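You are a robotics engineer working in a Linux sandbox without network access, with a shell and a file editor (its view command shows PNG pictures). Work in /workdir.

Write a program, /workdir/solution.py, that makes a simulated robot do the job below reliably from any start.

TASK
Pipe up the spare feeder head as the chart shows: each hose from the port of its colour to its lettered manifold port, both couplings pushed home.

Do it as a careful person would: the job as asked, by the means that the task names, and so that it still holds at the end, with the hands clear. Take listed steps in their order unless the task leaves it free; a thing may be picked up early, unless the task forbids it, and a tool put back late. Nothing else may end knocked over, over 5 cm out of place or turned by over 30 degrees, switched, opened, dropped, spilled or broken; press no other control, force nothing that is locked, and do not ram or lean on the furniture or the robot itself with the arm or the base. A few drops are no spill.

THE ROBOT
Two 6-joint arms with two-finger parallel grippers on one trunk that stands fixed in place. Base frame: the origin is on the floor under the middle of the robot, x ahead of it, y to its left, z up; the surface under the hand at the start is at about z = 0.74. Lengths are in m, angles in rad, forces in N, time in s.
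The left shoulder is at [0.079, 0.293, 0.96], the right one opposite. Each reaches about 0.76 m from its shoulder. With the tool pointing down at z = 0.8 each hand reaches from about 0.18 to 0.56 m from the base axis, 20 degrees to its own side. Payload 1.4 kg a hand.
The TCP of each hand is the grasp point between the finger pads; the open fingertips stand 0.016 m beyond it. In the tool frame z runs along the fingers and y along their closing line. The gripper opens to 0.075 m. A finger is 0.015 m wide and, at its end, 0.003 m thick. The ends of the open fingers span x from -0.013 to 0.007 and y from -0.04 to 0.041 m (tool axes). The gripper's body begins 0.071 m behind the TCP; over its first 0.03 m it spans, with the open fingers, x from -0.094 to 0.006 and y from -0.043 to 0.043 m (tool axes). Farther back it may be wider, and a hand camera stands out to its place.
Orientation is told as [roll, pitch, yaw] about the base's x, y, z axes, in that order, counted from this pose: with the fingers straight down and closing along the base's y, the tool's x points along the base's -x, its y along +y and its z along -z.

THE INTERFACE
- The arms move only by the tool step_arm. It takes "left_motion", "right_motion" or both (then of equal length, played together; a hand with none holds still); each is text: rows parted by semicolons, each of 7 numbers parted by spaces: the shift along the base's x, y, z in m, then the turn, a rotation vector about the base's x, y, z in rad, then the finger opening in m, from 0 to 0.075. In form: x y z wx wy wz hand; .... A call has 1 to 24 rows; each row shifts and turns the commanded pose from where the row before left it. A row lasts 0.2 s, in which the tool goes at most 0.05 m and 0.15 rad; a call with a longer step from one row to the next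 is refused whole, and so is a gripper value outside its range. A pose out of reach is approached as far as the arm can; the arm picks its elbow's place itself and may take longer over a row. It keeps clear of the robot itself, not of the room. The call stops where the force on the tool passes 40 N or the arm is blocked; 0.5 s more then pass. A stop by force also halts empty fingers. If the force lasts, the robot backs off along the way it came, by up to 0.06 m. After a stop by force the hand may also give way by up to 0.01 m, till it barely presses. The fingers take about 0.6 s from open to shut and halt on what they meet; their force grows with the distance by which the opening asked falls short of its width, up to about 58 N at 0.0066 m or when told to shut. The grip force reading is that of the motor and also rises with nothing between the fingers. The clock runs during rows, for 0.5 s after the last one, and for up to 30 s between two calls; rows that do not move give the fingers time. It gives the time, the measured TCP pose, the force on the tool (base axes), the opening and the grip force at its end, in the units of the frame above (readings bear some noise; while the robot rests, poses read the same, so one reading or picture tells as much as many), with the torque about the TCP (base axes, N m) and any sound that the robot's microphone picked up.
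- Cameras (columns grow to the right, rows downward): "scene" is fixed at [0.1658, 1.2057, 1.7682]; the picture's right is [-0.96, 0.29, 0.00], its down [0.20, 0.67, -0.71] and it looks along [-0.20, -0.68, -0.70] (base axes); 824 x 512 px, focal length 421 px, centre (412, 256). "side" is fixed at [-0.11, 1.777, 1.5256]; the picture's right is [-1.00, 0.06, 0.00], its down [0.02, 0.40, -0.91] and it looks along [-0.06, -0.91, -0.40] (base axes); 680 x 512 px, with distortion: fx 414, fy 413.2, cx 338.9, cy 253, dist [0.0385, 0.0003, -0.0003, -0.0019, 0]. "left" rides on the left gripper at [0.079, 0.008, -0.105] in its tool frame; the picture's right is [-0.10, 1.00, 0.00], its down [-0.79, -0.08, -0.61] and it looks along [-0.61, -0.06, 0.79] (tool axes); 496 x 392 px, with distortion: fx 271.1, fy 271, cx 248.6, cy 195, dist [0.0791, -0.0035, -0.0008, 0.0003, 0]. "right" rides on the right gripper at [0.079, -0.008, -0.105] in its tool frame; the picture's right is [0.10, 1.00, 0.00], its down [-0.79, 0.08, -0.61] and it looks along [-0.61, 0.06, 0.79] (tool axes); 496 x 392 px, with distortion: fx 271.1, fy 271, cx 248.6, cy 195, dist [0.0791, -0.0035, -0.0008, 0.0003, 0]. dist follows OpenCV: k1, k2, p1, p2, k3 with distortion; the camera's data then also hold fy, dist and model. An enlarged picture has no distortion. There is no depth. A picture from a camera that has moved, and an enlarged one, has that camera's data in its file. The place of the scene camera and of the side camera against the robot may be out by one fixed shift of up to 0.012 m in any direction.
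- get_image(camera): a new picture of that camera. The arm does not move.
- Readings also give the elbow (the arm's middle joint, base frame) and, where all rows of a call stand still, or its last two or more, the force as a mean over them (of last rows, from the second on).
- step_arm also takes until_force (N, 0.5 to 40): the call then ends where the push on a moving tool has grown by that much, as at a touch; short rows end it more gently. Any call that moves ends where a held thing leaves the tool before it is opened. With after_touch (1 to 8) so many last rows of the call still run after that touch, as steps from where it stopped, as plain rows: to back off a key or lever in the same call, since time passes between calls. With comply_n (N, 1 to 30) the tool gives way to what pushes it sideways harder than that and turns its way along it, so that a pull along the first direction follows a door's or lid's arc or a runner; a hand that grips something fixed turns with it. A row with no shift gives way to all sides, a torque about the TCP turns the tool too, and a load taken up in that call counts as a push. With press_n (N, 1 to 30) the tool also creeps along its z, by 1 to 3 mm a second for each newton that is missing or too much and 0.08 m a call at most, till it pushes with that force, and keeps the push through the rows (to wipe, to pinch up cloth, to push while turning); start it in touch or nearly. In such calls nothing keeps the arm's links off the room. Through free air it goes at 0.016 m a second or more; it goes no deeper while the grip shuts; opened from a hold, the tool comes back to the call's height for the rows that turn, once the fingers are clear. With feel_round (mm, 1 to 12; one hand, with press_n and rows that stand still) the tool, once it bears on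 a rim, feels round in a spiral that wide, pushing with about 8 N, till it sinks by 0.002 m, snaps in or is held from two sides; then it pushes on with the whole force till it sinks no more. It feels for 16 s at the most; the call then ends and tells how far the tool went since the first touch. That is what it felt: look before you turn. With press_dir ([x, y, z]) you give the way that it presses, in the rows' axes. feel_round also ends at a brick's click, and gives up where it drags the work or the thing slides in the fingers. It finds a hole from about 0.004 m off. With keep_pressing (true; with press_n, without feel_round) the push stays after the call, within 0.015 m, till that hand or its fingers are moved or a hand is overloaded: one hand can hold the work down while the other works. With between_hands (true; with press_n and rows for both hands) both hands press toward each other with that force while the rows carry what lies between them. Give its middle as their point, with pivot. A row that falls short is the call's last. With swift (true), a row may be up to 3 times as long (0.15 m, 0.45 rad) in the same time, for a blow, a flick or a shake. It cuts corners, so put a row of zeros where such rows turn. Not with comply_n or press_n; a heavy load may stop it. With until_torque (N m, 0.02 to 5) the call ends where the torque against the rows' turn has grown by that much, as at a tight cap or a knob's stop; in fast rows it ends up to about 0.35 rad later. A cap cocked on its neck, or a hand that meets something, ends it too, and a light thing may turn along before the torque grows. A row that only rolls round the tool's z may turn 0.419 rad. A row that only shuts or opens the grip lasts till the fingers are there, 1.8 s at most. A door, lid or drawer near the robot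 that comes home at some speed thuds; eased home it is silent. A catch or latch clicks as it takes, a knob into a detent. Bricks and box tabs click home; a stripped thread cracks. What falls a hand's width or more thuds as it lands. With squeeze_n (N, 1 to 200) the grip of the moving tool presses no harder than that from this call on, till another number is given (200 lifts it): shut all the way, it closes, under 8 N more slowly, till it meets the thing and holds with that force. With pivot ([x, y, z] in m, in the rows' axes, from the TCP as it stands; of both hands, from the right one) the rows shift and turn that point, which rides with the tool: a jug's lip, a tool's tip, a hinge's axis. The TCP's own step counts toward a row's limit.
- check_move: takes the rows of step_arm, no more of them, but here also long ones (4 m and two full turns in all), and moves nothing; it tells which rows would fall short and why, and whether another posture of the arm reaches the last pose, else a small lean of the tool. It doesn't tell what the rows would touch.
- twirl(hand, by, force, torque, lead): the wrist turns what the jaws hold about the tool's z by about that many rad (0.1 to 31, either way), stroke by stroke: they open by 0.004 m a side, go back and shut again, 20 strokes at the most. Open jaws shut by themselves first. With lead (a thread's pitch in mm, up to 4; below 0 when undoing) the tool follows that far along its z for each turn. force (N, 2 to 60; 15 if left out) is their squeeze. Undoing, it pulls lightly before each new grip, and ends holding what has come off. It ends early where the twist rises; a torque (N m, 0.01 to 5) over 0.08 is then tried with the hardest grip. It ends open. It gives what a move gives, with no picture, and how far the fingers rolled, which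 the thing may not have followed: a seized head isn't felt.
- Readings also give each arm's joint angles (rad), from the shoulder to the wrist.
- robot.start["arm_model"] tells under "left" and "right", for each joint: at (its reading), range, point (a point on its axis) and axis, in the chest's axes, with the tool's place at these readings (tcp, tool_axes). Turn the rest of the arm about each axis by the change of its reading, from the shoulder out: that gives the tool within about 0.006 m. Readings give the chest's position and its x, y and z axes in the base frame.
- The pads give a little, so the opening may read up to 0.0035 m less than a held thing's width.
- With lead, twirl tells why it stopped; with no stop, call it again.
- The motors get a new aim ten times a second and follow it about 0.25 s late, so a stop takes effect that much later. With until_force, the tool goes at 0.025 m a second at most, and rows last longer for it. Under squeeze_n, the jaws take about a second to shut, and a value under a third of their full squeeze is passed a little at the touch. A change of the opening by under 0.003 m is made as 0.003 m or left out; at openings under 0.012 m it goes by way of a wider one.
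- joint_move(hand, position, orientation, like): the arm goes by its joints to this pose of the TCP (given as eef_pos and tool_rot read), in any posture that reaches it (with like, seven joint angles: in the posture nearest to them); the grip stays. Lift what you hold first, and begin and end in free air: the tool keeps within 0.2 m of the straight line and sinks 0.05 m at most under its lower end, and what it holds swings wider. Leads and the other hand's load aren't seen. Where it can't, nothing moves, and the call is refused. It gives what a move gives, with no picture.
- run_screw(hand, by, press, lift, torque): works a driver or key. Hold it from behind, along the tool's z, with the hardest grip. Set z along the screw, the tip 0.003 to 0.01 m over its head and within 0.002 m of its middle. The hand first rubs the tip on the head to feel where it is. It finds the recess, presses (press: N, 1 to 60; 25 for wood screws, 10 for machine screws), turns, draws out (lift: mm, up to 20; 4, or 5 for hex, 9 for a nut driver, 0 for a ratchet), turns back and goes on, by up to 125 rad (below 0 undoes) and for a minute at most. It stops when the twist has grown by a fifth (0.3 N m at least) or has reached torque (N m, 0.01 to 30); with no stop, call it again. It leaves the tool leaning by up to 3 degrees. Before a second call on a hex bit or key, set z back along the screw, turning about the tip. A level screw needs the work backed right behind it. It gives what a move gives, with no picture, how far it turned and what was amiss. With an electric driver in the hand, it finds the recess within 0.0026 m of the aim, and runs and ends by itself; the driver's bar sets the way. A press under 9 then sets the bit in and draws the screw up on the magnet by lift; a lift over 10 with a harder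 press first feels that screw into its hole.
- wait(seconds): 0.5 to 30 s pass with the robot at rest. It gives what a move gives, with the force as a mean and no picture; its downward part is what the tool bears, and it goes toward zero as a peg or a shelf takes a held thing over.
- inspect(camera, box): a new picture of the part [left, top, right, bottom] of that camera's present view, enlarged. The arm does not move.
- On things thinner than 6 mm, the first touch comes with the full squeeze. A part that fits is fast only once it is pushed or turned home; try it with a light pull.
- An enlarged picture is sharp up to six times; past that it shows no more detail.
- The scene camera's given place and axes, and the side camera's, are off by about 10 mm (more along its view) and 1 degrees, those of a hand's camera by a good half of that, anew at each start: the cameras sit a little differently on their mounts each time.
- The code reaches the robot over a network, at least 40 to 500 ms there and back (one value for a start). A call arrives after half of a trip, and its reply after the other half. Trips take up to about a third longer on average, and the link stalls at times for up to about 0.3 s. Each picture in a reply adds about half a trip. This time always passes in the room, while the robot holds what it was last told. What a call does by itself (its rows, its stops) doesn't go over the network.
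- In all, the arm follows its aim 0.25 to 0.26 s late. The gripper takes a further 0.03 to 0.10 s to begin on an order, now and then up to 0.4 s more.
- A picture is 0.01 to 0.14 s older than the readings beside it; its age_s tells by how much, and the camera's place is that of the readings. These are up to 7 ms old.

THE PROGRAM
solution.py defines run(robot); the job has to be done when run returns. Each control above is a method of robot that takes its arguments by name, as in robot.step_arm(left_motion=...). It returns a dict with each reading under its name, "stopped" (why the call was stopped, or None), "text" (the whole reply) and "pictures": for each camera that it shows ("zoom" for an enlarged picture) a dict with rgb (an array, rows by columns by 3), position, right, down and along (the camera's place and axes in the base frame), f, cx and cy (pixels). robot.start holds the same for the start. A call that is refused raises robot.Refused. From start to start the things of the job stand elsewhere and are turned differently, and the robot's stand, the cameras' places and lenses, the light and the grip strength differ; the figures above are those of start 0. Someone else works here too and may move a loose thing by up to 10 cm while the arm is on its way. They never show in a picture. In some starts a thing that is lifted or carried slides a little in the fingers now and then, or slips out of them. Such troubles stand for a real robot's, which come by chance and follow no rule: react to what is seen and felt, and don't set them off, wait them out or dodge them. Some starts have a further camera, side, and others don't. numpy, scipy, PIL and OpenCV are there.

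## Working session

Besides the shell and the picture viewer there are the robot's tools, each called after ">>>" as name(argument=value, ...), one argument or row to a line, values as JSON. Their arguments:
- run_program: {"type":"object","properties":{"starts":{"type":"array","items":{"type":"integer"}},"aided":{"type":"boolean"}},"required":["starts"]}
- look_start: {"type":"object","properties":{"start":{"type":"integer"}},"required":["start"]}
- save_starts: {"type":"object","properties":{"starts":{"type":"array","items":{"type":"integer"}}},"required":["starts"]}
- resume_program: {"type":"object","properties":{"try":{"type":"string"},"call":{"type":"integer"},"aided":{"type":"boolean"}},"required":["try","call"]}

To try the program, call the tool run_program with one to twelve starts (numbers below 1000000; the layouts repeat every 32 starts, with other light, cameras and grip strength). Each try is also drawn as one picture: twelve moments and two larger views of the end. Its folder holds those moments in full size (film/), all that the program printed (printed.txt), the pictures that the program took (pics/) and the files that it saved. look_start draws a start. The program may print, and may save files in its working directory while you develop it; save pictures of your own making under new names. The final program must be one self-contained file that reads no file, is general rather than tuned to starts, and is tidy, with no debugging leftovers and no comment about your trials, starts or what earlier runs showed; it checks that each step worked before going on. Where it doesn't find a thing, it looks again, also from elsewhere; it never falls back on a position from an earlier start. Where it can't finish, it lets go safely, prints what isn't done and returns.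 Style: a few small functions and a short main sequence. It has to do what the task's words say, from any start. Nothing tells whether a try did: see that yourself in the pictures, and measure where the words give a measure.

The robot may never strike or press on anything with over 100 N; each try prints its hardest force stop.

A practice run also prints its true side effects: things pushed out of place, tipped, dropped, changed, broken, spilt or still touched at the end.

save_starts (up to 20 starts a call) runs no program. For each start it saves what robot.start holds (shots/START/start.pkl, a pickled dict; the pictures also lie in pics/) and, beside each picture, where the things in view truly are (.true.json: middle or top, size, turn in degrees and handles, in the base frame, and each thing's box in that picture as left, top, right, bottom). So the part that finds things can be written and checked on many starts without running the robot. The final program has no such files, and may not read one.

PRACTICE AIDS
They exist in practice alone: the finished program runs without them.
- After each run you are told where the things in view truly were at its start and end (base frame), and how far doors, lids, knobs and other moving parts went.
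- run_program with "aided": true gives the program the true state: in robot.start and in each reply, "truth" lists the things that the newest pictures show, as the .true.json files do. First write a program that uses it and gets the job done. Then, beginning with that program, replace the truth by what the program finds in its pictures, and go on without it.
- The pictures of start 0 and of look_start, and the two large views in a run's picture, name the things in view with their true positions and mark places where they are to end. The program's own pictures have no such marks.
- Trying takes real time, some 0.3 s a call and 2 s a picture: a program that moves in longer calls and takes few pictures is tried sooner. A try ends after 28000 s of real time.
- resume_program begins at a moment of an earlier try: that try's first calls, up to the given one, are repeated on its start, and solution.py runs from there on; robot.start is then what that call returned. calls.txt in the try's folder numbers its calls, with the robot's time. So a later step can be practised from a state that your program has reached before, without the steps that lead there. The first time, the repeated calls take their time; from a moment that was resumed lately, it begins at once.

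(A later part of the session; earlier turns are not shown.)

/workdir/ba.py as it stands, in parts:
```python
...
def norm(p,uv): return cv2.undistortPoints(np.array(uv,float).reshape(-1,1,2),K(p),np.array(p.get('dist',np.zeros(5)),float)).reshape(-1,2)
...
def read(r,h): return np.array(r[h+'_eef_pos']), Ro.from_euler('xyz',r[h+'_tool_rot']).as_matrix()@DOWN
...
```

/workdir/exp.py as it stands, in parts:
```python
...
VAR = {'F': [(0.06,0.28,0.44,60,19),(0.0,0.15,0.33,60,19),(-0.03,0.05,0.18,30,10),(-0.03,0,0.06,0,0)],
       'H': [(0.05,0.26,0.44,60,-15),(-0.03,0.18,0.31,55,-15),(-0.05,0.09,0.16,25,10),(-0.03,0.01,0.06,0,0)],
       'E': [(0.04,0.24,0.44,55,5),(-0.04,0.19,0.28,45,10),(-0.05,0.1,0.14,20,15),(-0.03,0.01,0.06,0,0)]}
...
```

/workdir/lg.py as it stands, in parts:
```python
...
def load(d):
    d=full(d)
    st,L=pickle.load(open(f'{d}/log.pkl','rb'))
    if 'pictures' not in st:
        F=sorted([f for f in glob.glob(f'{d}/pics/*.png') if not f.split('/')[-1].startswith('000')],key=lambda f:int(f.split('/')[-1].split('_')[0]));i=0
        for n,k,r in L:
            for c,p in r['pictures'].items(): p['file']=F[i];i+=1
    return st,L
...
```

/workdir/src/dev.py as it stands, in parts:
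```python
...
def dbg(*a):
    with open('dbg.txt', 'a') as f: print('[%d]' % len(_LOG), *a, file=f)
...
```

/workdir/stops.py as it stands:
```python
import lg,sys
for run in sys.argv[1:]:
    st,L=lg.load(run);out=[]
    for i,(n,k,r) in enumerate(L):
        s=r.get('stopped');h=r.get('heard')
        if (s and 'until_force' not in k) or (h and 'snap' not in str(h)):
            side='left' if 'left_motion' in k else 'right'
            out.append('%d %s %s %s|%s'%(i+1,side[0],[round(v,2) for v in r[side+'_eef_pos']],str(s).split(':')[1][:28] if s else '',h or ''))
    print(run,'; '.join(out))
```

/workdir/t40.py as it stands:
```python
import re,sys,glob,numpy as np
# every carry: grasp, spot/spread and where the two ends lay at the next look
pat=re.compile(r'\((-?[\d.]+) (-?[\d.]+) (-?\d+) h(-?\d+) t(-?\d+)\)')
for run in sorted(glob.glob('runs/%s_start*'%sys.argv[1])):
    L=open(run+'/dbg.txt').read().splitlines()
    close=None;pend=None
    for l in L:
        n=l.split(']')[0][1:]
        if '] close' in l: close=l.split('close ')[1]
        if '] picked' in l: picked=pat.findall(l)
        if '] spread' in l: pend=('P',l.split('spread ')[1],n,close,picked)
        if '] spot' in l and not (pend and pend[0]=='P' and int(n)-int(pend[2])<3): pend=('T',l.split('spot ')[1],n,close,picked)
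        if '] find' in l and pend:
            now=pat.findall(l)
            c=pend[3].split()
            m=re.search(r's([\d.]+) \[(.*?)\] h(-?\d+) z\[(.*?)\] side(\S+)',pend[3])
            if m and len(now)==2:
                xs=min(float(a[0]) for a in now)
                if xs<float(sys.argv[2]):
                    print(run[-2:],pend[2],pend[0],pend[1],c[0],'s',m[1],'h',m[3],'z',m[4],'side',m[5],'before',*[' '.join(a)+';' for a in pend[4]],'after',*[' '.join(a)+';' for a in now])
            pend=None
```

```bash
cd /workdir; grep swing runs/032_start1/dbg.txt runs/032_start4/dbg.txt | sed 's/.*swing//' | awk '{printf "%s %s %s %s|%s %s %s\n",$1,$2,$3,$4,$7,$8,$9}' | paste - - | head -14; cat > t44.py <<'E'
import re,glob,numpy as np,collections,lg
np.set_printoptions(precision=0,suppress=True,linewidth=200)
pat=re.compile(r'\((-?[\d.]+) (-?[\d.]+) (-?\d+) h(-?\d+) t(-?\d+)\)')
R=collections.defaultdict(list);odd=[]
for run in sorted(glob.glob('runs/032_start*')):
    st,L=lg.load(run[5:])
    for l in open(run+'/dbg.txt'):
        if '] find' in l: colour=l.split()[2]
        m=re.match(r'\[(\d+)\] VAR (\w) (\S+) (\w+) (\S+) \[\s*(\S+)\s+(\S+)\s*\](.*)',l)
        if not m: continue
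        T=np.array(pat.findall(m[8]),float)
        if len(T)<2: continue
        side=float(m[3]);p=np.array([float(m[6]),float(m[7])])
        f=T[np.linalg.norm(T[:,:3]/[1,1,1000]-[*(p-[.075,0]),.04],axis=1).argmax()]
        r=L[int(m[1])-2][2];TT=[t['centre'] for t in r['truth'] if 'coupling' in t['name'] and colour in t['name']];g=min(TT,key=lambda c:c[2])
        row=[(f[0]-p[0])*1e3,(f[1]-p[1])*side*1e3,f[2],((f[3]+90)%180-90)*side,(g[0]-p[0])*1e3,(g[1]-p[1])*side*1e3,(r['left_eef_pos'][2]-.74)*1e3]
        R[m[2]].append(row)
        if f[2]<0 or f[2]>25 or row[1]<90 or row[0]<-150 or m[4]!='True': odd.append((run[-2:],m[1],m[2],m[4],np.array(row)))
for k in sorted(R):
    a=np.array(R[k]);print(k,len(a),*[np.percentile(a[:,i],[2,10,50,90,98]) for i in (0,1,3,4,5)],a[:,6].mean().round())
for o in odd: print(*o)
E
python t44.py
```

```text
123.2 (0.386 0.251 132|(0.486 0.255 543	124.3 (0.398 0.268 133|(0.486 0.255 543
125.3 (0.395 0.264 133|(0.486 0.255 543	126.4 (0.395 0.264 133|(0.486 0.255 543
127.4 (0.395 0.264 133|(0.486 0.255 543	128.4 (0.395 0.264 133|(0.486 0.255 543
129.5 (0.395 0.264 133|(0.486 0.255 543	130.5 (0.395 0.264 133|(0.486 0.255 543
131.6 (0.395 0.264 133|(0.486 0.255 543	132.6 (0.395 0.264 133|(0.486 0.255 543
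133.7 (0.395 0.264 133|(0.486 0.255 543	134.9 (0.396 0.266 133|(0.486 0.255 543
135.9 (0.396 0.266 133|(0.486 0.255 543	137.0 (0.396 0.266 133|(0.486 0.255 543
132.3 (0.428 0.444 142|(0.516 0.370 544	133.4 (0.431 0.435 137|(0.516 0.370 544
134.6 (0.443 0.413 128|(0.516 0.370 544	135.7 (0.465 0.379 119|(0.516 0.370 544
136.9 (0.484 0.356 117|(0.516 0.370 544	138.0 (0.487 0.357 117|(0.516 0.370 544
139.2 (0.473 0.380 118|(0.516 0.370 544	140.3 (0.453 0.405 125|(0.516 0.370 544
141.5 (0.444 0.413 128|(0.516 0.370 544	142.7 (0.448 0.401 125|(0.516 0.370 544
143.9 (0.466 0.379 119|(0.516 0.370 544	145.0 (0.483 0.368 117|(0.516 0.370 544
146.2 (0.480 0.379 118|(0.516 0.370 544	147.3 (0.458 0.398 123|(0.516 0.370 544
A 158 [-143. -109.  -84.  -40.  -29.] [-10.  57. 169. 236. 280.] [-4.  7. 34. 55. 74.] [-143. -115.  -91.  -35.  -18.] [  6. 114. 217. 279. 303.] 108.0
E 158 [-123.  -95.  -76.  -22.  -10.] [ 33.  62. 161. 232. 288.] [-11.  16.  29.  57.  70.] [-110.  -86.  -68.  -22.   -4.] [ 71. 174. 237. 296. 342.] 127.0
F 158 [-113.  -82.  -66.  -17.   -2.] [-47.  76. 134. 208. 269.] [-21.   4.  22.  52.  63.] [-87. -69. -51. -12.  60.] [-54. 153. 188. 259. 325.] 142.0
H 158 [-121.  -87.  -67.  -13.   72.] [-20.  58. 156. 233. 318.] [-20.   8.  25.  51.  65.] [-101.  -74.  -53.   -4.   78.] [-23. 142. 223. 309. 357.] 138.0
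10 228 H True [ 71. 310.  59.  44.  73. 308. 147.]
10 259 H True [ 72. 309.  58.  39.  75. 304. 149.]
10 290 H True [ 73. 308.  58.  37.  75. 305. 149.]
10 565 H True [ 73. 308.  57.  38. 106. 327. 147.]
11 431 H True [ 79. 319.  57.  39.  79. 319. 131.]
13 173 H True [-62.  24.   8. -24. -25. 165. 135.]
13 181 F True [-62.  59.   9.   6. -26. 137. 147.]
13 449 H True [ 67. 306.  63.  39.  69. 303. 132.]
15 92 E True [-10.  60.   8.  61. -46. 208. 131.]
15 96 H True [-13.  39.   8.  52. -36. 206. 133.]
15 100 F True [-40. -44.   8.  15. -32. -22. 147.]
15 104 A True [-23.  -7.   8.  33. -79. 180.  93.]
15 123 A True [-11.  50.   8.  58. -75. 179.  92.]
15 127 E True [-10.  56.   8.  61. -34. 201. 134.]
15 131 F True [-12.  42.   8.  55. -22. 190. 148.]
15 154 A True [-144.  -78.    8.  -24. -144.  -61.   95.]
15 158 F True [-39. -43.   8.  16. -29. -29. 129.]
15 162 E True [-36. -38.   8.  15. -43.  36. 132.]
15 166 H True [-23. -20.   8.  24. -18.  50. 134.]
15 185 E True [-11.  51.   8.  58. -32. 200. 132.]
15 189 A True [-145.  -76.    8.  -24. -145.  -60.   93.]
15 197 F True [-37. -42.   8.  17. -20.   4. 149.]
15 221 F True [ 17. 348.  26. -21.  20. 343. 130.]
t2 169 A True [ -43.   52.    8.   -5. -108.  226.  133.]
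t2 219 A True [ -44.   79.    8.    5. -107.  225.  134.]
t4 235 A True [-49.  22.   8.  25.  -9.  53. 135.]
t4 239 E True [-51.  29.   8.  27. -11.  75. 136.]
t4 243 H True [-45. -20.   8.   9. -28. -20. 157.]
t4 247 F True [-39. -47.   8.   3.  -8. -58. 152.]
t4 266 H True [-45. -38.   8.   2. -37. -42. 153.]
t4 270 F True [-50.  48.   8.  34.  75. 182. 173.]
t4 274 E True [-47.  41.   8.  29.  -9.  77. 138.]
t4 278 A True [-51.  34.   8.  29.  -7.  40. 133.]
t4 394 F True [-75.  71.   8.  47.  77. 183. 169.]
t4 398 E True [-55.  63.   8.  34. -11. 101. 139.]
t4 402 H True [-48.  40.   8.  24.  -9.  51. 154.]
t4 406 A True [-60.  73.   8.  38. -18. 120. 136.]
t4 456 A True [-117.  -85.   11.  -52. -110.  -60.  135.]
t4 460 H True [-124.  -85.   11.  -55. -102.  -42.  142.]
t4 464 F True [-118.  -90.   11.  -50. -105.  -64.  172.]
t4 468 E True [-128.  -87.   11.  -59.  -86.  -17.  138.]
t6 91 F True [ 60. 192.  56.  67.  59. 193. 121.]
t6 95 E True [-26.  56.   8.  37. -20.  71. 116.]
t6 99 H True [-30.  27.   8.  27. -20.  32. 127.]
t6 103 A True [-29.  20.   8.  24. -21.  29. 126.]
t6 122 F True [-27.  73.   8.  46.  -8. 151. 141.]
t6 126 H True [-32.  17.   8.  23. -21.  30. 130.]
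t6 130 A True [-34.   5.   8.  18. -30.   9. 128.]
t6 134 E True [-23.  56.   8.  37. -20.  71. 115.]
t6 169 H True [-104.   88.    8.   15.  -90.  169.  129.]
t6 177 A True [-70.  59.   8.  -0. -30.  98. 121.]
t6 181 F True [-89.  78.   8.  11. -69. 146. 140.]
t6 200 H True [-31.  25.   8.  26. -21.  41. 129.]
t6 204 F True [-36.  84.   8.  51.  44. 280. 141.]
t6 208 E True [-29.  56.   8.  38. -19.  77. 116.]
t6 212 A True [-31.  16.   8.  22. -23.  19. 126.]
t6 277 A True [-71.  61.   8.  -1. -33.  92. 122.]
t6 285 H True [-89.  78.   8.   9. -54. 146. 129.]
t6 289 F True [-78.  66.   8.   4. -44. 121. 139.]
t6 308 E True [-33.  78.   8.  45. -17. 108. 113.]
t6 312 A True [-29.  68.   8.  42. -18.  83. 126.]
t6 316 H True [-37.   9.   8.  19. -28.  18. 131.]
t6 349 A True [-153.  276.    9.   35. -185.  323.  126.]
t6 423 H True [ 12. 281.  69.  24.  39. 315. 130.]
t6 544 E True [ 14. 300.  69.  23.   8. 315. 115.]
t6 548 H True [ 72. 323.  39.  45.  83. 313. 129.]
t6 575 H True [ 72. 322.  39.  44.  91. 307. 131.]
t6 579 E True [-12. 289.  64.  27.  13. 344. 116.]
t9 390 E True [-65.  39.   8.  33. -28.  87. 118.]
t9 394 A True [-61.  24.   8.  27. -31.  43.  91.]
t9 398 F True [-83.  77.   8.  49.  54. 177. 143.]
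t9 402 H True [-56.  15.   8.  20. -29.  23. 146.]
t9 421 F True [-67.  52.   8.  39.  60.  97. 143.]
t9 425 E True [-68.  53.   8.  37. -27. 105. 128.]
t9 429 A True [-59.  12.   8.  22. -27.  14.  90.]
t9 433 H True [-70.  61.   8.  39. -37. 132. 132.]
t9 452 H True [-52.  14.   8.  21. -29.  21. 144.]
t9 456 F True [-51. -55.   8.   0. -28. -72. 142.]
t9 460 E True [-60.  47.   8.  34. -28.  77. 128.]
t9 464 A True [-61.  46.   8.  33. -31.  73.  91.]
t9 483 H True [-51. -15.   8.  12. -31. -23. 132.]
t9 487 E True [-60.  46.   8.  33. -28.  78. 130.]
t9 491 A True [-54. -10.   8.  13. -27.   6.  92.]
t9 495 F True [-60.  43.   8.  34. -24.  84. 142.]
t9 514 A True [-75.  43.   8.  39. -27.  54.  90.]
t9 518 H True [-69.  52.   8.  36. -28. 108. 132.]
t9 522 F True [-84.  75.   8.  46.  54. 177. 142.]
t9 526 E True [-65.  45.   8.  33. -28.  77. 130.]
t9 545 A True [-153.  122.   10.   60. -139.  150.   88.]
t9 549 F True [-64. -63.   8.  -4. -36. -85. 121.]
t9 553 H True [-67. -34.   8.   1. -48. -44. 125.]
t9 557 E True [-79.  32.   8.  28. -40. 108. 126.]
```

```bash
cd /workdir; python t40.py 032 9 | wc -l; python t40.py 032 0.30 | sed 's/  */ /g; s/0\././g' | cut -c1-170; python stops.py 032_start6 | cut -c1-250; python - <<'E'
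import re,glob,collections
c=collections.Counter()
for f in glob.glob('/workdir/runs/032_*/dbg.txt'):
    for l in open(f):
        m=re.match(r'\[\d+\] (find \w+|close None|close|picked|bad width|set down \w+)',l)
        if m: c[m[1]+(' None' if m[1].startswith('find') and 'None' in l else '')]+=1
print(c)
E
```

```text
158
13 150 T [-.05 -.05 -.03] -15.0 .41 L s .025 h 24 z .5 . side -1 before .389 .482 9 24 90; .413 .336 8 -6 90; after .415 .138 8 179 90; .268 .213 -246 -96 18;
032_start6 204 l [0.39, 0.14, 0.79] |thud; 321 l [0.38, 0.17, 1.17]  the force on the tool passe|
Counter({'find red': 168, 'close': 168, 'picked': 168, 'set down True': 167, 'find red None': 3, 'set down False': 1})
```

```bash
cd /workdir; rm -f exp.py; touch exp.py; cat > t45.py <<'E'
import re,glob,sys,numpy as np
np.set_printoptions(precision=1,suppress=True,linewidth=200)
rows=[];stops=[]
for run in sorted(glob.glob('runs/%s_start*'%sys.argv[1])):
    D=open(run+'/dbg.txt').read().splitlines()
    ys=np.array([float(m[1]) for l in D for m in [re.search(r'secured \d+ True \(\S+ (\S+)',l)] if m]+[float(y) for l in D for y in re.findall(r'\(0\.[45][16]\d (\S+) 40 ',l)])
    for i,l in enumerate(D):
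        m=re.match(r'\[(\d+)\] at \[(.*?)\] \((\S+) (\S+) (\S+)',l)
        if not m: continue
        j=next(k for k in range(i,len(D)) if 'eased' in D[k] or k==len(D)-1)
        inn=float(D[j].split()[-1]) if 'eased' in D[j] else -9
        est=np.array(m[2].split(),float);y=float(m[4]);ey=(y-ys[abs(ys-y).argmin()])*1e3
        if abs(ey)>8: ey=np.nan
        rows.append((run[-2:],int(m[1]),est,np.array([(float(m[3])-0.453)*1e3,ey,(float(m[5])-.78)*1e3]),inn))
        if any(' False' in x for x in D[i:j]): stops.append((run[-2:],m[1],[x.split()[2] for x in D[i:j] if ' False' in x],'SNAP' in D[j-1]))
ok=np.array([np.r_[r[2],r[3]] for r in rows if r[4]>2.5]);print(len(ok),'ok: est, true');print(np.nanpercentile(ok,[1,10,50,90,99],axis=0))
for r in rows:
    if r[4]<=2.5 and r[0]!='17': print(*r)
print(stops)
E
python t45.py 031
```

```text
124 ok: est, true
[[-7.5 -1.6 -0.5 -7.  -2.  -2. ]
 [-5.1 -1.   0.1 -4.  -1.  -1. ]
 [-4.1 -0.1  1.1 -2.   0.   0. ]
 [-3.1  0.9  1.9  0.   1.   1. ]
 [-2.2  1.7  2.8  1.   2.   2. ]]
25 352 [-4.9 -0.7  0.8] [-3. -1. -2.] 0.1
47 696 [-8.6 -1.6 -0.4] [-7. -4. -2.] 0.4
47 710 [-6.5 -1.1  0.6] [-6. -3. -1.] 0.4
47 723 [-7.5 -1.3 -1.8] [-7. -3. -3.] 0.2
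[('17', '758', ['26', '26', '26', '26'], False), ('47', '560', ['23'], True)]
```

```bash
cd /workdir && ls && wc -l src/*.py && cat build.sh && cat src/p1_core.py
```

```text
F14.pkl
F21.pkl
F8.pkl
G14.pkl
G21.pkl
G8.pkl
ba.py
ba14.pkl
ba21.pkl
ba8.pkl
build.sh
carries.pkl
cl.py
devbase.py
ds
dsl.py
ev.py
ev2.py
exp.py
exp1.py
exp_cal.py
exp_lay.py
exp_push.py
exp_survey.py
fake.py
fit1.py
fit2.py
fl.sh
geo1.py
geo2.py
kin.py
lay.py
lay2.py
lg.py
lite.py
mk.py
mkdata.py
mkds.py
mm.py
mont.py
mos.py
off.py
old
pics
recal.py
replay.txt
rod.py
rod2.py
rod3.py
rod4.py
rod5.py
rp.py
runs
shots
sm.py
snap.py
solution.py
src
st.py
start0
stops.py
t1.py
t10.py
t11.py
t12.py
t13.py
t14.py
t15.py
t16.py
t17.py
t18.py
t19.py
t2.py
t20.py
t21.py
t22.py
t23.py
t24.py
t25.py
t26.py
t27.py
t28.py
t29.py
t3.py
t30.py
t31.py
t32.py
t33.py
t34.py
t35.py
t36.py
t37.py
t38.py
t39.py
t4.py
t40.py
t41.py
t42.py
t43.py
t44.py
t45.py
t5.py
t6.py
t7.py
t8.py
t9.py
v
   58 src/dev.py
  277 src/p1_core.py
  273 src/p2_head.py
   79 src/p3_fit.py
  179 src/p4_see.py
  204 src/p5_grasp.py
  440 src/p6_job.py
 1510 total
cat src/p*.py ${1:-exp.py} src/dev.py > solution.py; python -c "import ast;ast.parse(open('solution.py').read())"
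"""Pipe up the feeder head: five hoses, each from its coloured port to its lettered port."""
from collections import namedtuple
from copy import copy

import cv2
import numpy as np
from scipy.ndimage import gaussian_filter1d, map_coordinates
from scipy.optimize import least_squares
from scipy.spatial.transform import Rotation

BENCH = 0.74
AHEAD, LEFT, UP = np.eye(3)
FINGERS_DOWN = np.diag([-1.0, 1.0, -1.0])


class Failure(Exception):
    """The job can't go on."""


# ---------------------------------------------------------------- geometry (of single poses or arrays of them)

def turn(vector):
    vector = np.asarray(vector, float)
    return Rotation.from_rotvec(vector.reshape(-1, 3)).as_matrix().reshape(*vector.shape, 3)


def about(axis, degrees):
    return turn(np.radians(degrees)[..., None] * axis)


def unit(vector):
    return vector / np.linalg.norm(vector, axis=-1, keepdims=True)


def frame(point=np.zeros(3), axes=np.eye(3)):
    pose = np.zeros(np.broadcast_shapes(np.shape(point)[:-1], axes.shape[:-2]) + (4, 4))
    pose[..., :3, :3], pose[..., :3, 3], pose[..., 3, 3] = axes, point, 1
    return pose


def place(pose, points):
    points = np.asarray(points)
    return points @ np.swapaxes(pose[..., :3, :3], -1, -2) + (pose[..., None, :3, 3] if pose.ndim > 2 else pose[:3, 3])


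def seen_from(pose, points):
    return place(np.linalg.inv(pose), points)


def nudge(six):
    """The pose for a shift and a rotation vector."""
    return frame(six[:3], turn(six[3:6]))


def change(start, end):
    """The shift and the rotation vector, in base axes, from one pose to another."""
    spin = end[..., :3, :3] @ np.swapaxes(start[..., :3, :3], -1, -2)
    vector = Rotation.from_matrix(spin.reshape(-1, 3, 3)).as_rotvec().reshape(spin.shape[:-1])
    return np.concatenate([end[..., :3, 3] - start[..., :3, 3], vector], axis=-1)


def rows_for(six, pace):
    count = int(max(np.linalg.norm(six[:3]) / pace, np.linalg.norm(six[3:]) / 0.14)) + 1
    return [six / count] * count


def shifted(pose, by):
    return frame(by) @ pose


def heading(vector):
    return np.degrees(np.arctan2(vector[..., 1], vector[..., 0]))


def hand_axes(yaw, tilt):
    """Fingers down, leant forward by tilt, then turned about the vertical by yaw (degrees)."""
    return about(UP, yaw) @ about(-LEFT, tilt) @ FINGERS_DOWN


def combinations(*values):
    """Every combination of these values, one in each row."""
    return np.reshape(np.meshgrid(*values, indexing="ij"), (len(values), -1)).T


def grid(us, vs):
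    """Points (u, v, 0), with u along the rows and v along the columns."""
    return combinations(us, vs, [0]).reshape(len(us), len(vs), 3)


# ---------------------------------------------------------------- arms and cameras

WIDE = 0.075
CAMERA = np.array([0.079, 0, -0.105])
SAFE_HEIGHT = 0.89
# How much each joint gives, unseen by its reading, for each metre that the hand reaches out from it.
SAG = np.array([0, 0.04, 0.035, 0, 0, 0])


def crowding(poses):
    """How much farther ahead each of these poses has to be for the hand's camera to clear the robot's chest."""
    x, y, z = np.moveaxis((poses @ np.r_[CAMERA, 1])[..., :3], -1, 0)
    return np.maximum(0.208 - 0.5 * np.maximum(abs(y) - 0.35, 0) - np.maximum(z - 0.99, 0) - x, 0)


class Arm:
    """One arm. Poses are true ones: the calibrated joint offsets are applied to the readings."""
    JOINTS = [0, 1, 3, 4, 5, 6]

    def __init__(self, robot, side):
        self.robot, self.side, self.sign = robot, side, 1 if side == "left" else -1
        model, chest = robot.start["arm_model"][side], np.array(robot.start["chest position"])
        self.rest, limits, points, axes = (
            np.array(model[key])[self.JOINTS] for key in ("at", "range", "point", "axis"))
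        self.points, self.axes = points + chest, unit(axes)
        self.low, self.high = np.maximum(limits[:, 0] + 0.06, [-9, -9, 0.5, -9, -9, -9]), limits[:, 1] - 0.06
        self.tool = frame(chest + model["tcp"], Rotation.from_matrix(np.transpose(model["tool_axes"])).as_matrix())
        self.offsets, self.mount, self.play_angle = np.zeros(6), np.zeros(6), 0.0
        self.grip, self.tint, self.shot, self.sounds = WIDE, None, None, ""
        self.take(robot.start)

    def take(self, reply):
        self.reply = reply
        self.sounds += str(reply.get("heard") or "")
        self.joints = np.array(reply[self.side + "_joint angles"])[self.JOINTS]
        self.read = frame(reply[self.side + "_eef_pos"],
                          Rotation.from_euler("xyz", reply[self.side + "_tool_rot"]).as_matrix() @ FINGERS_DOWN)
        self.width = reply[self.side + "_width"]
        self.force = np.array(reply[self.side + "_force"])

    def heard(self, sound):
        """Whether this sound has come since it was last asked for."""
        came, self.sounds = sound in self.sounds, self.sounds.replace(sound, "")
        return came

    def chain(self, joints):
        """The tool's pose, and a point on each joint's axis with that axis."""
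        spins = turn(self.axes * (joints - self.rest)[..., None])
        links = frame(self.points - (spins @ self.points[..., None])[..., 0], spins)
        for i in range(1, 6):
            links[..., i, :, :] = links[..., i - 1, :, :] @ links[..., i, :, :]
        points, axes = ((links[..., :3, :3] @ rest[..., None])[..., 0] for rest in (self.points, self.axes))
        return links[..., 5, :, :] @ self.tool, points + links[..., :3, 3], axes

    def correction(self, joints):
        """What takes a pose as read at these joint angles to the true one."""
        read, points, axes = self.chain(joints)
        levers = (np.cross(place(read, [-0.035, 0, -0.13]) - points, -UP) * axes).sum(axis=1)
        slack = SAG * (levers - 0.27) + np.eye(6)[4] * self.play_angle * np.tanh(levers[4] / 0.004)
        return self.chain(joints + self.offsets + slack)[0] @ np.linalg.inv(read)

    @property
    def pose(self):
        return self.correction(self.joints) @ self.read

    def solve(self, poses, lever=0.2):
        """The joint readings that come nearest to these poses, and whether they reach them."""
        joints = np.zeros(poses.shape[:-2] + (6,)) + [0, 0.6, 1.5, 0.8, 1.57, 0]
        joints[..., 0] = np.radians(heading(poses[..., :3, 3] - self.points[0])) * self.axes[0, 2]
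        weights = np.repeat([1, lever], 3)
        for _ in range(25):
            now, points, axes = self.chain(joints + self.offsets)
            miss = change(now, poses) * weights
            slopes = np.concatenate([np.cross(axes, now[..., None, :3, 3] - points), axes], axis=-1) * weights
            pull = (slopes @ miss[..., None])[..., 0]
            free = np.where(pull > 0, joints < self.high, joints > self.low)[..., None]
            normal = slopes * free @ np.swapaxes(slopes * free, -1, -2) + 3e-4 * np.eye(6)
            step = np.linalg.solve(normal, pull[..., None] * free)[..., 0]
            step /= np.maximum(1, np.abs(step).max(axis=-1, keepdims=True) / 0.5)
            joints = np.clip(joints + step, self.low, self.high)
        return joints, np.linalg.norm(miss, axis=-1) < 0.0005

    def reaches(self, poses):
        return self.solve(poses)[1] & (crowding(poses) == 0)

    def nearest(self, pose):
        """This pose, or the nearest that the arm can take."""
        return self.chain(self.solve(pose, lever=0.05)[0] + self.offsets)[0]

    def play(self, rows, **options):
        """Run rows of a shift and a turn each. False if they were stopped."""
        for first in range(0, len(rows), 24):
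            text = ";".join(" ".join("%.5f" % v for v in (*row, self.grip)) for row in rows[first:first + 24])
            self.take(self.robot.step_arm(**{self.side + "_motion": text}, **options))
            if self.reply["stopped"]:
                return False
        return True

    def move(self, *poses, pace=0.045):
        """Go through these poses in straight lines, at pace metres a row, and ease into the last."""
        rows, last = [], self.read
        for pose, joints in zip(poses, self.solve(np.array(poses))[0]):
            goal = np.linalg.inv(self.correction(joints)) @ pose
            rows += rows_for(change(last, goal), pace)
            last = goal
        return self.play(rows[:-1] + [rows[-1] * part for part in (0.55, 0.27, 0.12, 0.06, 0)])

    def route(self, *stops):
        """Poses that lead the joints evenly through these stops, or as near to them as they can come."""
        path = np.vstack([self.joints, self.solve(np.array(stops), lever=0.05)[0]])
        legs = [np.linspace(a, b, int(np.abs(b - a).max() / 0.27) + 2)[1:] for a, b in zip(path, path[1:])]
        poses = self.chain(np.vstack(legs) + self.offsets)[0]
        return list(shifted(poses, np.outer(crowding(poses), AHEAD)))

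    def travel(self, pose, *then):
        """Go to this pose by way of the free air over the bench, then through the others."""
        ends = [shifted(end, UP * max(0, SAFE_HEIGHT - end[2, 3])) for end in (self.pose, pose)]
        near = np.linalg.norm(change(*ends)[:2]) < 0.04 and np.linalg.norm(change(*ends)[3:]) < 0.35
        return self.move(*self.route(*([] if near else ends), pose), *then)

    def set_grip(self, width, **options):
        self.grip = width
        self.play([np.zeros(6)] * 2, **options)

    def park(self):
        home = frame([0.22, 0.48 * self.sign, 1.0], hand_axes(40 * self.sign, 6))
        if np.linalg.norm(change(self.pose, home)[:3]) > 0.03:
            self.travel(home)

    def look(self, box=None):
        if box is not None:
            return Shot(self, self.robot.inspect(camera=self.side, box=box)["pictures"]["zoom"])
        self.shot = Shot(self, self.robot.get_image(camera=self.side)["pictures"][self.side])
        return self.shot

    def zoom(self, point, half):
        """An enlarged picture round this point, half pixels to each side."""
        spot = self.shot.pixels(place(self.shot.tool, seen_from(self.pose, point)))
        half = np.array([half, 0.8 * half])
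        spot = np.clip(spot, half, self.shot.rgb.shape[1::-1] - half)
        return self.look([int(v) for v in (*spot - half, *spot + half)])


class Shot:
    """A picture of a hand camera."""

    def __init__(self, arm, picture):
        self.arm, self.joints, self.tool_read, self.width = arm, arm.joints, arm.read, arm.width
        self.rgb = picture["rgb"].astype(np.float32)
        self.focal = np.array([picture["f"], picture.get("fy", picture["f"])])
        self.centre = np.array([picture["cx"], picture["cy"]])
        self.dist = np.array(picture.get("dist", np.zeros(5)), float)
        axes = np.transpose([picture["right"], picture["down"], picture["along"]])
        self.read = frame(picture["position"], Rotation.from_matrix(axes).as_matrix())
        self.update()

    def update(self):
        correction = self.arm.correction(self.joints)
        self.pose, self.tool = correction @ self.read @ nudge(self.arm.mount), correction @ self.tool_read
        self.eye = self.pose[:3, 3]

    def pixels(self, points, pose=None):
        local = seen_from(self.pose if pose is None else pose, points)
        depth = np.maximum(local[..., 2], 1e-3)
        x, y = local[..., 0] / depth, local[..., 1] / depth
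        k1, k2, p1, p2, k3 = self.dist
        r2 = np.minimum(x * x + y * y, 4)
        gain = 1 + r2 * (k1 + r2 * (k2 + r2 * k3))
        return np.stack([x * gain + 2 * p1 * x * y + p2 * (r2 + 2 * x * x),
                         y * gain + 2 * p2 * x * y + p1 * (r2 + 2 * y * y)], -1) * self.focal + self.centre

    def on_level(self, pixels, height):
        """Where the rays of these pixels meet a level plane."""
        flat = (np.reshape(pixels, (-1, 1, 2)) - self.centre) / self.focal
        flat = cv2.undistortPoints(flat, np.eye(3), self.dist).reshape(-1, 2)
        rays = np.c_[flat, np.ones(len(flat))] @ self.pose[:3, :3].T
        return self.eye + rays * (height - self.eye[2]) / rays[:, 2:]

    def sample(self, points, image=None):
        """The image's values where a grid of points shows; zero outside it."""
        return cv2.remap(self.rgb if image is None else image, np.float32(self.pixels(points)), None, cv2.INTER_LINEAR)


def view_of(target, distance, yaw, tilt, roll=0):
    """A pose from which the target shows in the open part of the picture, clear of the fingers."""
    axes = hand_axes(yaw, tilt) @ about(UP, roll)
    return frame(target - axes @ (np.array([-0.33, 0, 0.94]) * distance + CAMERA), axes)
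```

```bash
cd /workdir && cat src/p5_grasp.py
```

```text
# ---------------------------------------------------------------- where and how to take hold

# A place to take hold of: its pose, with x toward the coupling's tip; how far behind the shoulder it is; the side to
# which the hose curls behind it (1 is left); and the coupling's pose in its frame.
Site = namedtuple("Site", "pose behind side coupling")
Grasp = namedtuple("Grasp", "cost arm site tool plugs")
GRIP_BEHIND, PLUG_TILT, NEAR_END, LEG = 0.0245, 30, 0.08, 0.2


def curl(end, bulk):
    """The side to which a hose curls behind this end; bulk holds the points where its colour shows."""
    yaws = np.unwrap(np.radians(heading(end.hose[4:] - end.hose[:-4])))
    if abs(yaws[-1] - yaws[0]) > 1.5:
        return np.sign(yaws[0] - yaws[-1])
    x, y, _ = seen_from(end.coupling, bulk).T
    return 1 if y[(abs(x + 0.12) < 0.15) & (abs(y) < 0.2)].sum() > 0 else -1


def grip_site(coupling, side):
    """The site on a coupling's body, far enough back for the fingers to stay clear of the port."""
    ahead = frame(AHEAD * (GRIP_BEHIND + 0.004))
    return Site(coupling @ np.linalg.inv(ahead), GRIP_BEHIND, side, ahead)


def sites_of(end, side):
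    """Sites on an end's coupling and along its hose."""
    sites = [grip_site(end.coupling, side)]
    for i in range(3, min(len(end.hose) - 2, 40), 3):
        pose = frame(end.hose[i], about(UP, heading(end.hose[i - 2] - end.hose[i + 2])))
        behind = BODY + FERRULE + 0.006 * i
        straight = frame([behind, 0, HALF_WIDTH - HOSE_RADIUS])
        sites.append(Site(pose, behind, side, straight if behind < LEG else np.linalg.inv(pose) @ end.coupling))
    return sites


def radius_and_opening(site):
    return (HALF_WIDTH, 0.034) if site.behind < BODY else (HOSE_RADIUS, 0.024)


def tool_on(radius, yaw=0, tilt=PLUG_TILT, lean=0):
    """The tool's pose in a site's frame, with the lowest corner of the shut fingertips on the bench."""
    depth = (radius - (radius + 0.003) * abs(np.sin(np.radians(lean)))) / np.cos(np.radians(lean))
    return (frame(axes=about(AHEAD, lean)) @ frame(-np.multiply.outer(depth, UP), hand_axes(yaw, tilt))
            @ frame([-0.0065, 0, -0.015]))


HOLD = frame(-AHEAD * GRIP_BEHIND) @ tool_on(HALF_WIDTH)


def hold_of(grasp):
    """The tool's pose in the coupling's frame."""
    return np.linalg.inv(grasp.site.pose @ grasp.site.coupling) @ grasp.tool


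def hand_points(width):
    """Points on the fingers, the gripper's body and the camera, in tool axes."""
    tips, roots = np.split(finger_corners(width), 2, axis=1)
    return np.vstack([np.linspace(tips, roots, 8).reshape(-1, 3),
                      combinations(np.linspace(-0.094, 0.006, 5), np.linspace(-0.06, 0.06, 6), [-0.06, -0.1]),
                      CAMERA + combinations(*[[-0.025, 0, 0.025]] * 3)])


def off_head(bench, points):
    """How far these points are from the head and the couplings in it."""
    local = seen_from(bench.head, points)
    return np.min([np.maximum(low - local, local - high).max(axis=-1) for low, high in bench.boxes], axis=0)


def clearance(bench, tools, width):
    """How far the hand stays from the head and from tall things, at each of these poses."""
    points = place(tools, hand_points(width))
    floor = np.where(bench.at(bench.tall, points) > 0.5, 0.085, np.where(hand_points(width)[:, 2] < -0.05, 0.012, -1))
    return np.minimum(off_head(bench, points), points[..., 2] - BENCH - floor).min(axis=-1)


def clutter_beside(bench, site):
    """How much lies where the fingers come down, right and left of a site; a hose across it counts about 0.5 on each side."""
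    radius, width = radius_and_opening(site)
    beside = combinations(np.arange(-0.008, 5 * radius, 0.003), np.linspace(radius + 0.005, width / 2 + 0.004, 4), [0])
    return [bench.at(bench.clutter, place(site.pose, beside * [1, side, 1])).sum() / 20 for side in (-1, 1)]


def best_grasp(bench, arms, sites, sides, failed=(), anchored=False):
    """The grasp that leaves the least to do; best of all is one with which the left arm can plug an end of these sides."""
    grasps = []
    for site in sites:
        radius, width = radius_and_opening(site)
        backward, skew, tilt, lean = combinations([0, 1], [0] if site.behind < BODY else [-20, 0, 20],
                                                  [0, 15, PLUG_TILT, 38], [-24, -12, 0, 12, 24]).T
        tools = site.pose @ tool_on(radius, 180 * backward + skew, tilt, lean)
        room = clearance(bench, tools, width)
        clutter = min(sum(clutter_beside(bench, site)), 1.5) * (2.4 if site.behind > BODY else 0.5 if anchored else 1.2)
        costs = (clutter + 0.001 * lean ** 2 + 0.01 * abs(skew) + 0.003 * abs(tilt - PLUG_TILT)
                 + 0.5 * backward * (site.behind < LEG) + 0.6 * np.clip(1 - room / 0.012, 0, 1)
                 + 0.8 * repeats(site.pose[:3, 3], failed, 0.025))
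        detour = 1 + max(0.3 * (site.side not in sides), min(7 * (site.behind - NEAR_END), 0.7))
        fit_to_plug = (site.behind < BODY and site.side in sides) & (backward == 0) & (tilt == PLUG_TILT) & (abs(lean) < 20)
        for arm in arms:
            plugs = fit_to_plug & (arm.side == "left")
            grasps += [Grasp(costs[i] + detour * (not plugs[i]) + 0.1 * (arm.side == "right"), arm, site, tools[i], plugs[i])
                       for i in np.flatnonzero((room > 0.002) & arm.reaches(shifted(tools, UP * -0.008)))]
    return min(grasps, key=lambda grasp: grasp.cost, default=None)


def freer_side(bench, grasp):
    """The shift from which to come down on a coupling, so that a hose close by it is nudged aside and not caught."""
    right, left = clutter_beside(bench, grasp.site)
    aside = 0.025 * np.sign(right - left) * grasp.site.pose[:3, 1]
    room = clearance(bench, shifted(grasp.tool, UP * 0.035 + aside), radius_and_opening(grasp.site)[1])
    return aside * (grasp.site.behind < BODY and abs(right - left) > 0.3 and room > 0.004)


# ---------------------------------------------------------------- where and how to lay a hose down

def along_hose(site, near, far):
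    """A value between the one for a hold near the coupling and the one for a hold on the bend."""
    part = np.clip((site.behind - 0.06) / 0.16, 0, 1)
    return (1 - part) * np.array(near) + part * np.array(far)


def aloft(arm, point, height, axes):
    """A pose at this height over a point, with these axes or with the fingers raised as far as that takes."""
    outward = hand_axes(heading(point - arm.points[0]), 0)
    poses = frame([*point[:2], BENCH + height], np.vstack([axes @ about(-LEFT, np.arange(0, 50, 15)),
                                                           outward @ about(-LEFT, np.arange(45, 91, 15))]))
    return poses[np.r_[arm.reaches(poses[:-1]), True].argmax()]


def descent(grasp, coupling, spread=0.5, back=0.0):
    """Poses that bring the held end down to this pose so that the hanging end lands well aside, and this much farther back."""
    site, tool = grasp.site, coupling @ hold_of(grasp)
    # Ahead of the last pose and aside of it, height, and how far the fingers are raised and turned outward.
    near = [(0.085 - back, 0.14 + 0.1 * spread, 0.44, 36, 25 * spread),
            (0.035 - back - 0.06 * spread, 0.08 + 0.12 * spread, 0.28, 20, 25 * spread),
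            (-0.015 - 0.025 * spread, 0.02 * spread, 0.07, 0, 0)]
    far = [(0.2, 0.02, 0.3, 0, 0), (0.1, 0.01, 0.17, 0, 0), (0.02, 0, 0.05, 0, 0)]
    return [aloft(grasp.arm, tool[:3, 3] + coupling[:3, :3] @ [x, site.side * y, 0], height,
                  about(UP, site.side * yaw) @ tool[:3, :3] @ about(-LEFT, rise))
            for x, y, height, rise, yaw in along_hose(site, near, far)]


def taken_round(bench, couplings, margin):
    """How far the place of each of these couplings is taken, with this margin all round."""
    patch = combinations(np.linspace(-0.035 - margin, 0.015 + margin, 9), np.linspace(-margin, margin, 9), [0])
    points = place(couplings, patch)
    return (bench.at(bench.taken(), points) + (off_head(bench, points) < 0.005) + (points[..., 0] < 0.26)).mean(axis=-1)


def repeats(points, tried, within):
    """How many of the tried points lie near each of these."""
    return sum(np.linalg.norm(points - point, axis=-1) < within for point in tried)


def landing(bench, port, side, tried):
    """Where the other end of a hose should land as one end goes to this port: a cost, the spread, and the pose."""
    spreads = np.array([0.5, 0.75, 1.0])
    offsets = np.c_[-0.06 - 0.04 * spreads, side * (0.125 + 0.075 * spreads), np.full(3, HALF_WIDTH - PORT_HEIGHT)]
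    spots = port @ frame(offsets, about(UP, side * 45))
    costs = taken_round(bench, spots, 0.04) + 0.1 * abs(spreads - 0.8) + 0.08 * repeats(spots[:, :3, 3], tried, 0.01)
    return costs.min(), spreads[costs.argmin()], spots[costs.argmin()]


def spot_costs(bench, grasp, plugger, spots, wanted, tried):
    """How ill suited these spots are for the held end, if the plugging arm is then to take an end at the wanted poses."""
    tools = spots @ hold_of(grasp)
    awkward = sum(~plugger.reaches(wanted @ frame(AHEAD * 0.01, about(UP, yaw)) @ HOLD) for yaw in (-25, 0, 25))
    return (4 * taken_round(bench, wanted, 0.035) + taken_round(bench, spots, 0.02) + 0.4 * awkward
            + 0.5 * (clearance(bench, wanted @ HOLD, 0.034) < 0.015)
            + 3 * (clearance(bench, tools, 0.034) < 0.01) + 3 * ~grasp.arm.reaches(tools)
            + 0.4 * repeats(spots[:, :3, 3], tried, 0.045))


def spots_on_bench(head, xs, ys, yaws):
    """Poses of a lying coupling, given in the head's frame."""
    x, y, z, yaw = combinations(xs, ys, [HALF_WIDTH - PORT_HEIGHT], yaws).T
    return head @ frame(np.c_[x, y, z], about(UP, yaw))


def spot_for_hose(bench, grasp, plugger, sides, tried):
    """Where to lay the held end of a loose hose, and where the end to be plugged first will then lie."""
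    site = grasp.site
    spots = spots_on_bench(bench.head, np.arange(-0.14, 0.08, 0.03), np.arange(-0.44, 0.3, 0.03), np.arange(-75, 76, 15))
    aside, yaw = site.side * along_hose(site, [0.15, 35], [0.04, 0])
    other = spots @ frame([-0.01, aside, 0], about(UP, yaw))
    wanted = spots if site.side in sides else other
    covered = place(spots, combinations(np.linspace(-0.2, 0.03, 16), np.linspace(-0.15, 1.15, 10) * aside, [0]))
    astray = ((off_head(bench, covered) < 0.005) | (bench.at(bench.tall, covered) > 0.5) | (covered[..., 0] < 0.22)
              | (seen_from(bench.head, covered)[..., 1] > 0.36))
    touchdown = place(spots, along_hose(site, [[-0.02, 0.2, 0]], [[0, 0.04, 0]]) * [1, site.side, 1])[:, 0]
    tight = np.clip(np.maximum(0.07 - off_head(bench, touchdown), 0.31 - touchdown[:, 0]) / 0.04, 0, 1)
    costs = (spot_costs(bench, grasp, plugger, spots, wanted, tried) + 6 * astray.mean(axis=1) + 1.5 * tight
             + bench.at(bench.clutter, covered).mean(axis=1) + 2 * (other[:, 0, 3] < 0.3) + 0.002 * abs(heading(wanted[..., 0])))
    dbg('spot', seen_from(bench.head, spots[costs.argmin(), :3, 3]).round(2), heading(spots[costs.argmin(), :, 0]).round(), costs.min().round(2))
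    return spots[costs.argmin()], wanted[costs.argmin()]


def spot_for_end(bench, grasp, plugger, port, side, tried):
    """Where to lay the held end of a hose, to this side of the port that its other end is in."""
    spots = spots_on_bench(port, np.arange(-0.16, -0.04, 0.02), side * np.arange(0.06, 0.23, 0.02), np.arange(-75, 76, 15))
    turned = abs(heading(spots[..., 0]) - 200 * seen_from(port, spots[:, :3, 3])[:, 1])
    costs = spot_costs(bench, grasp, plugger, spots, spots, tried) + 0.005 * turned
    dbg('spot', seen_from(bench.head, spots[costs.argmin(), :3, 3]).round(2), heading(spots[costs.argmin(), :, 0]).round(), costs.min().round(2))
    return spots[costs.argmin()]
```

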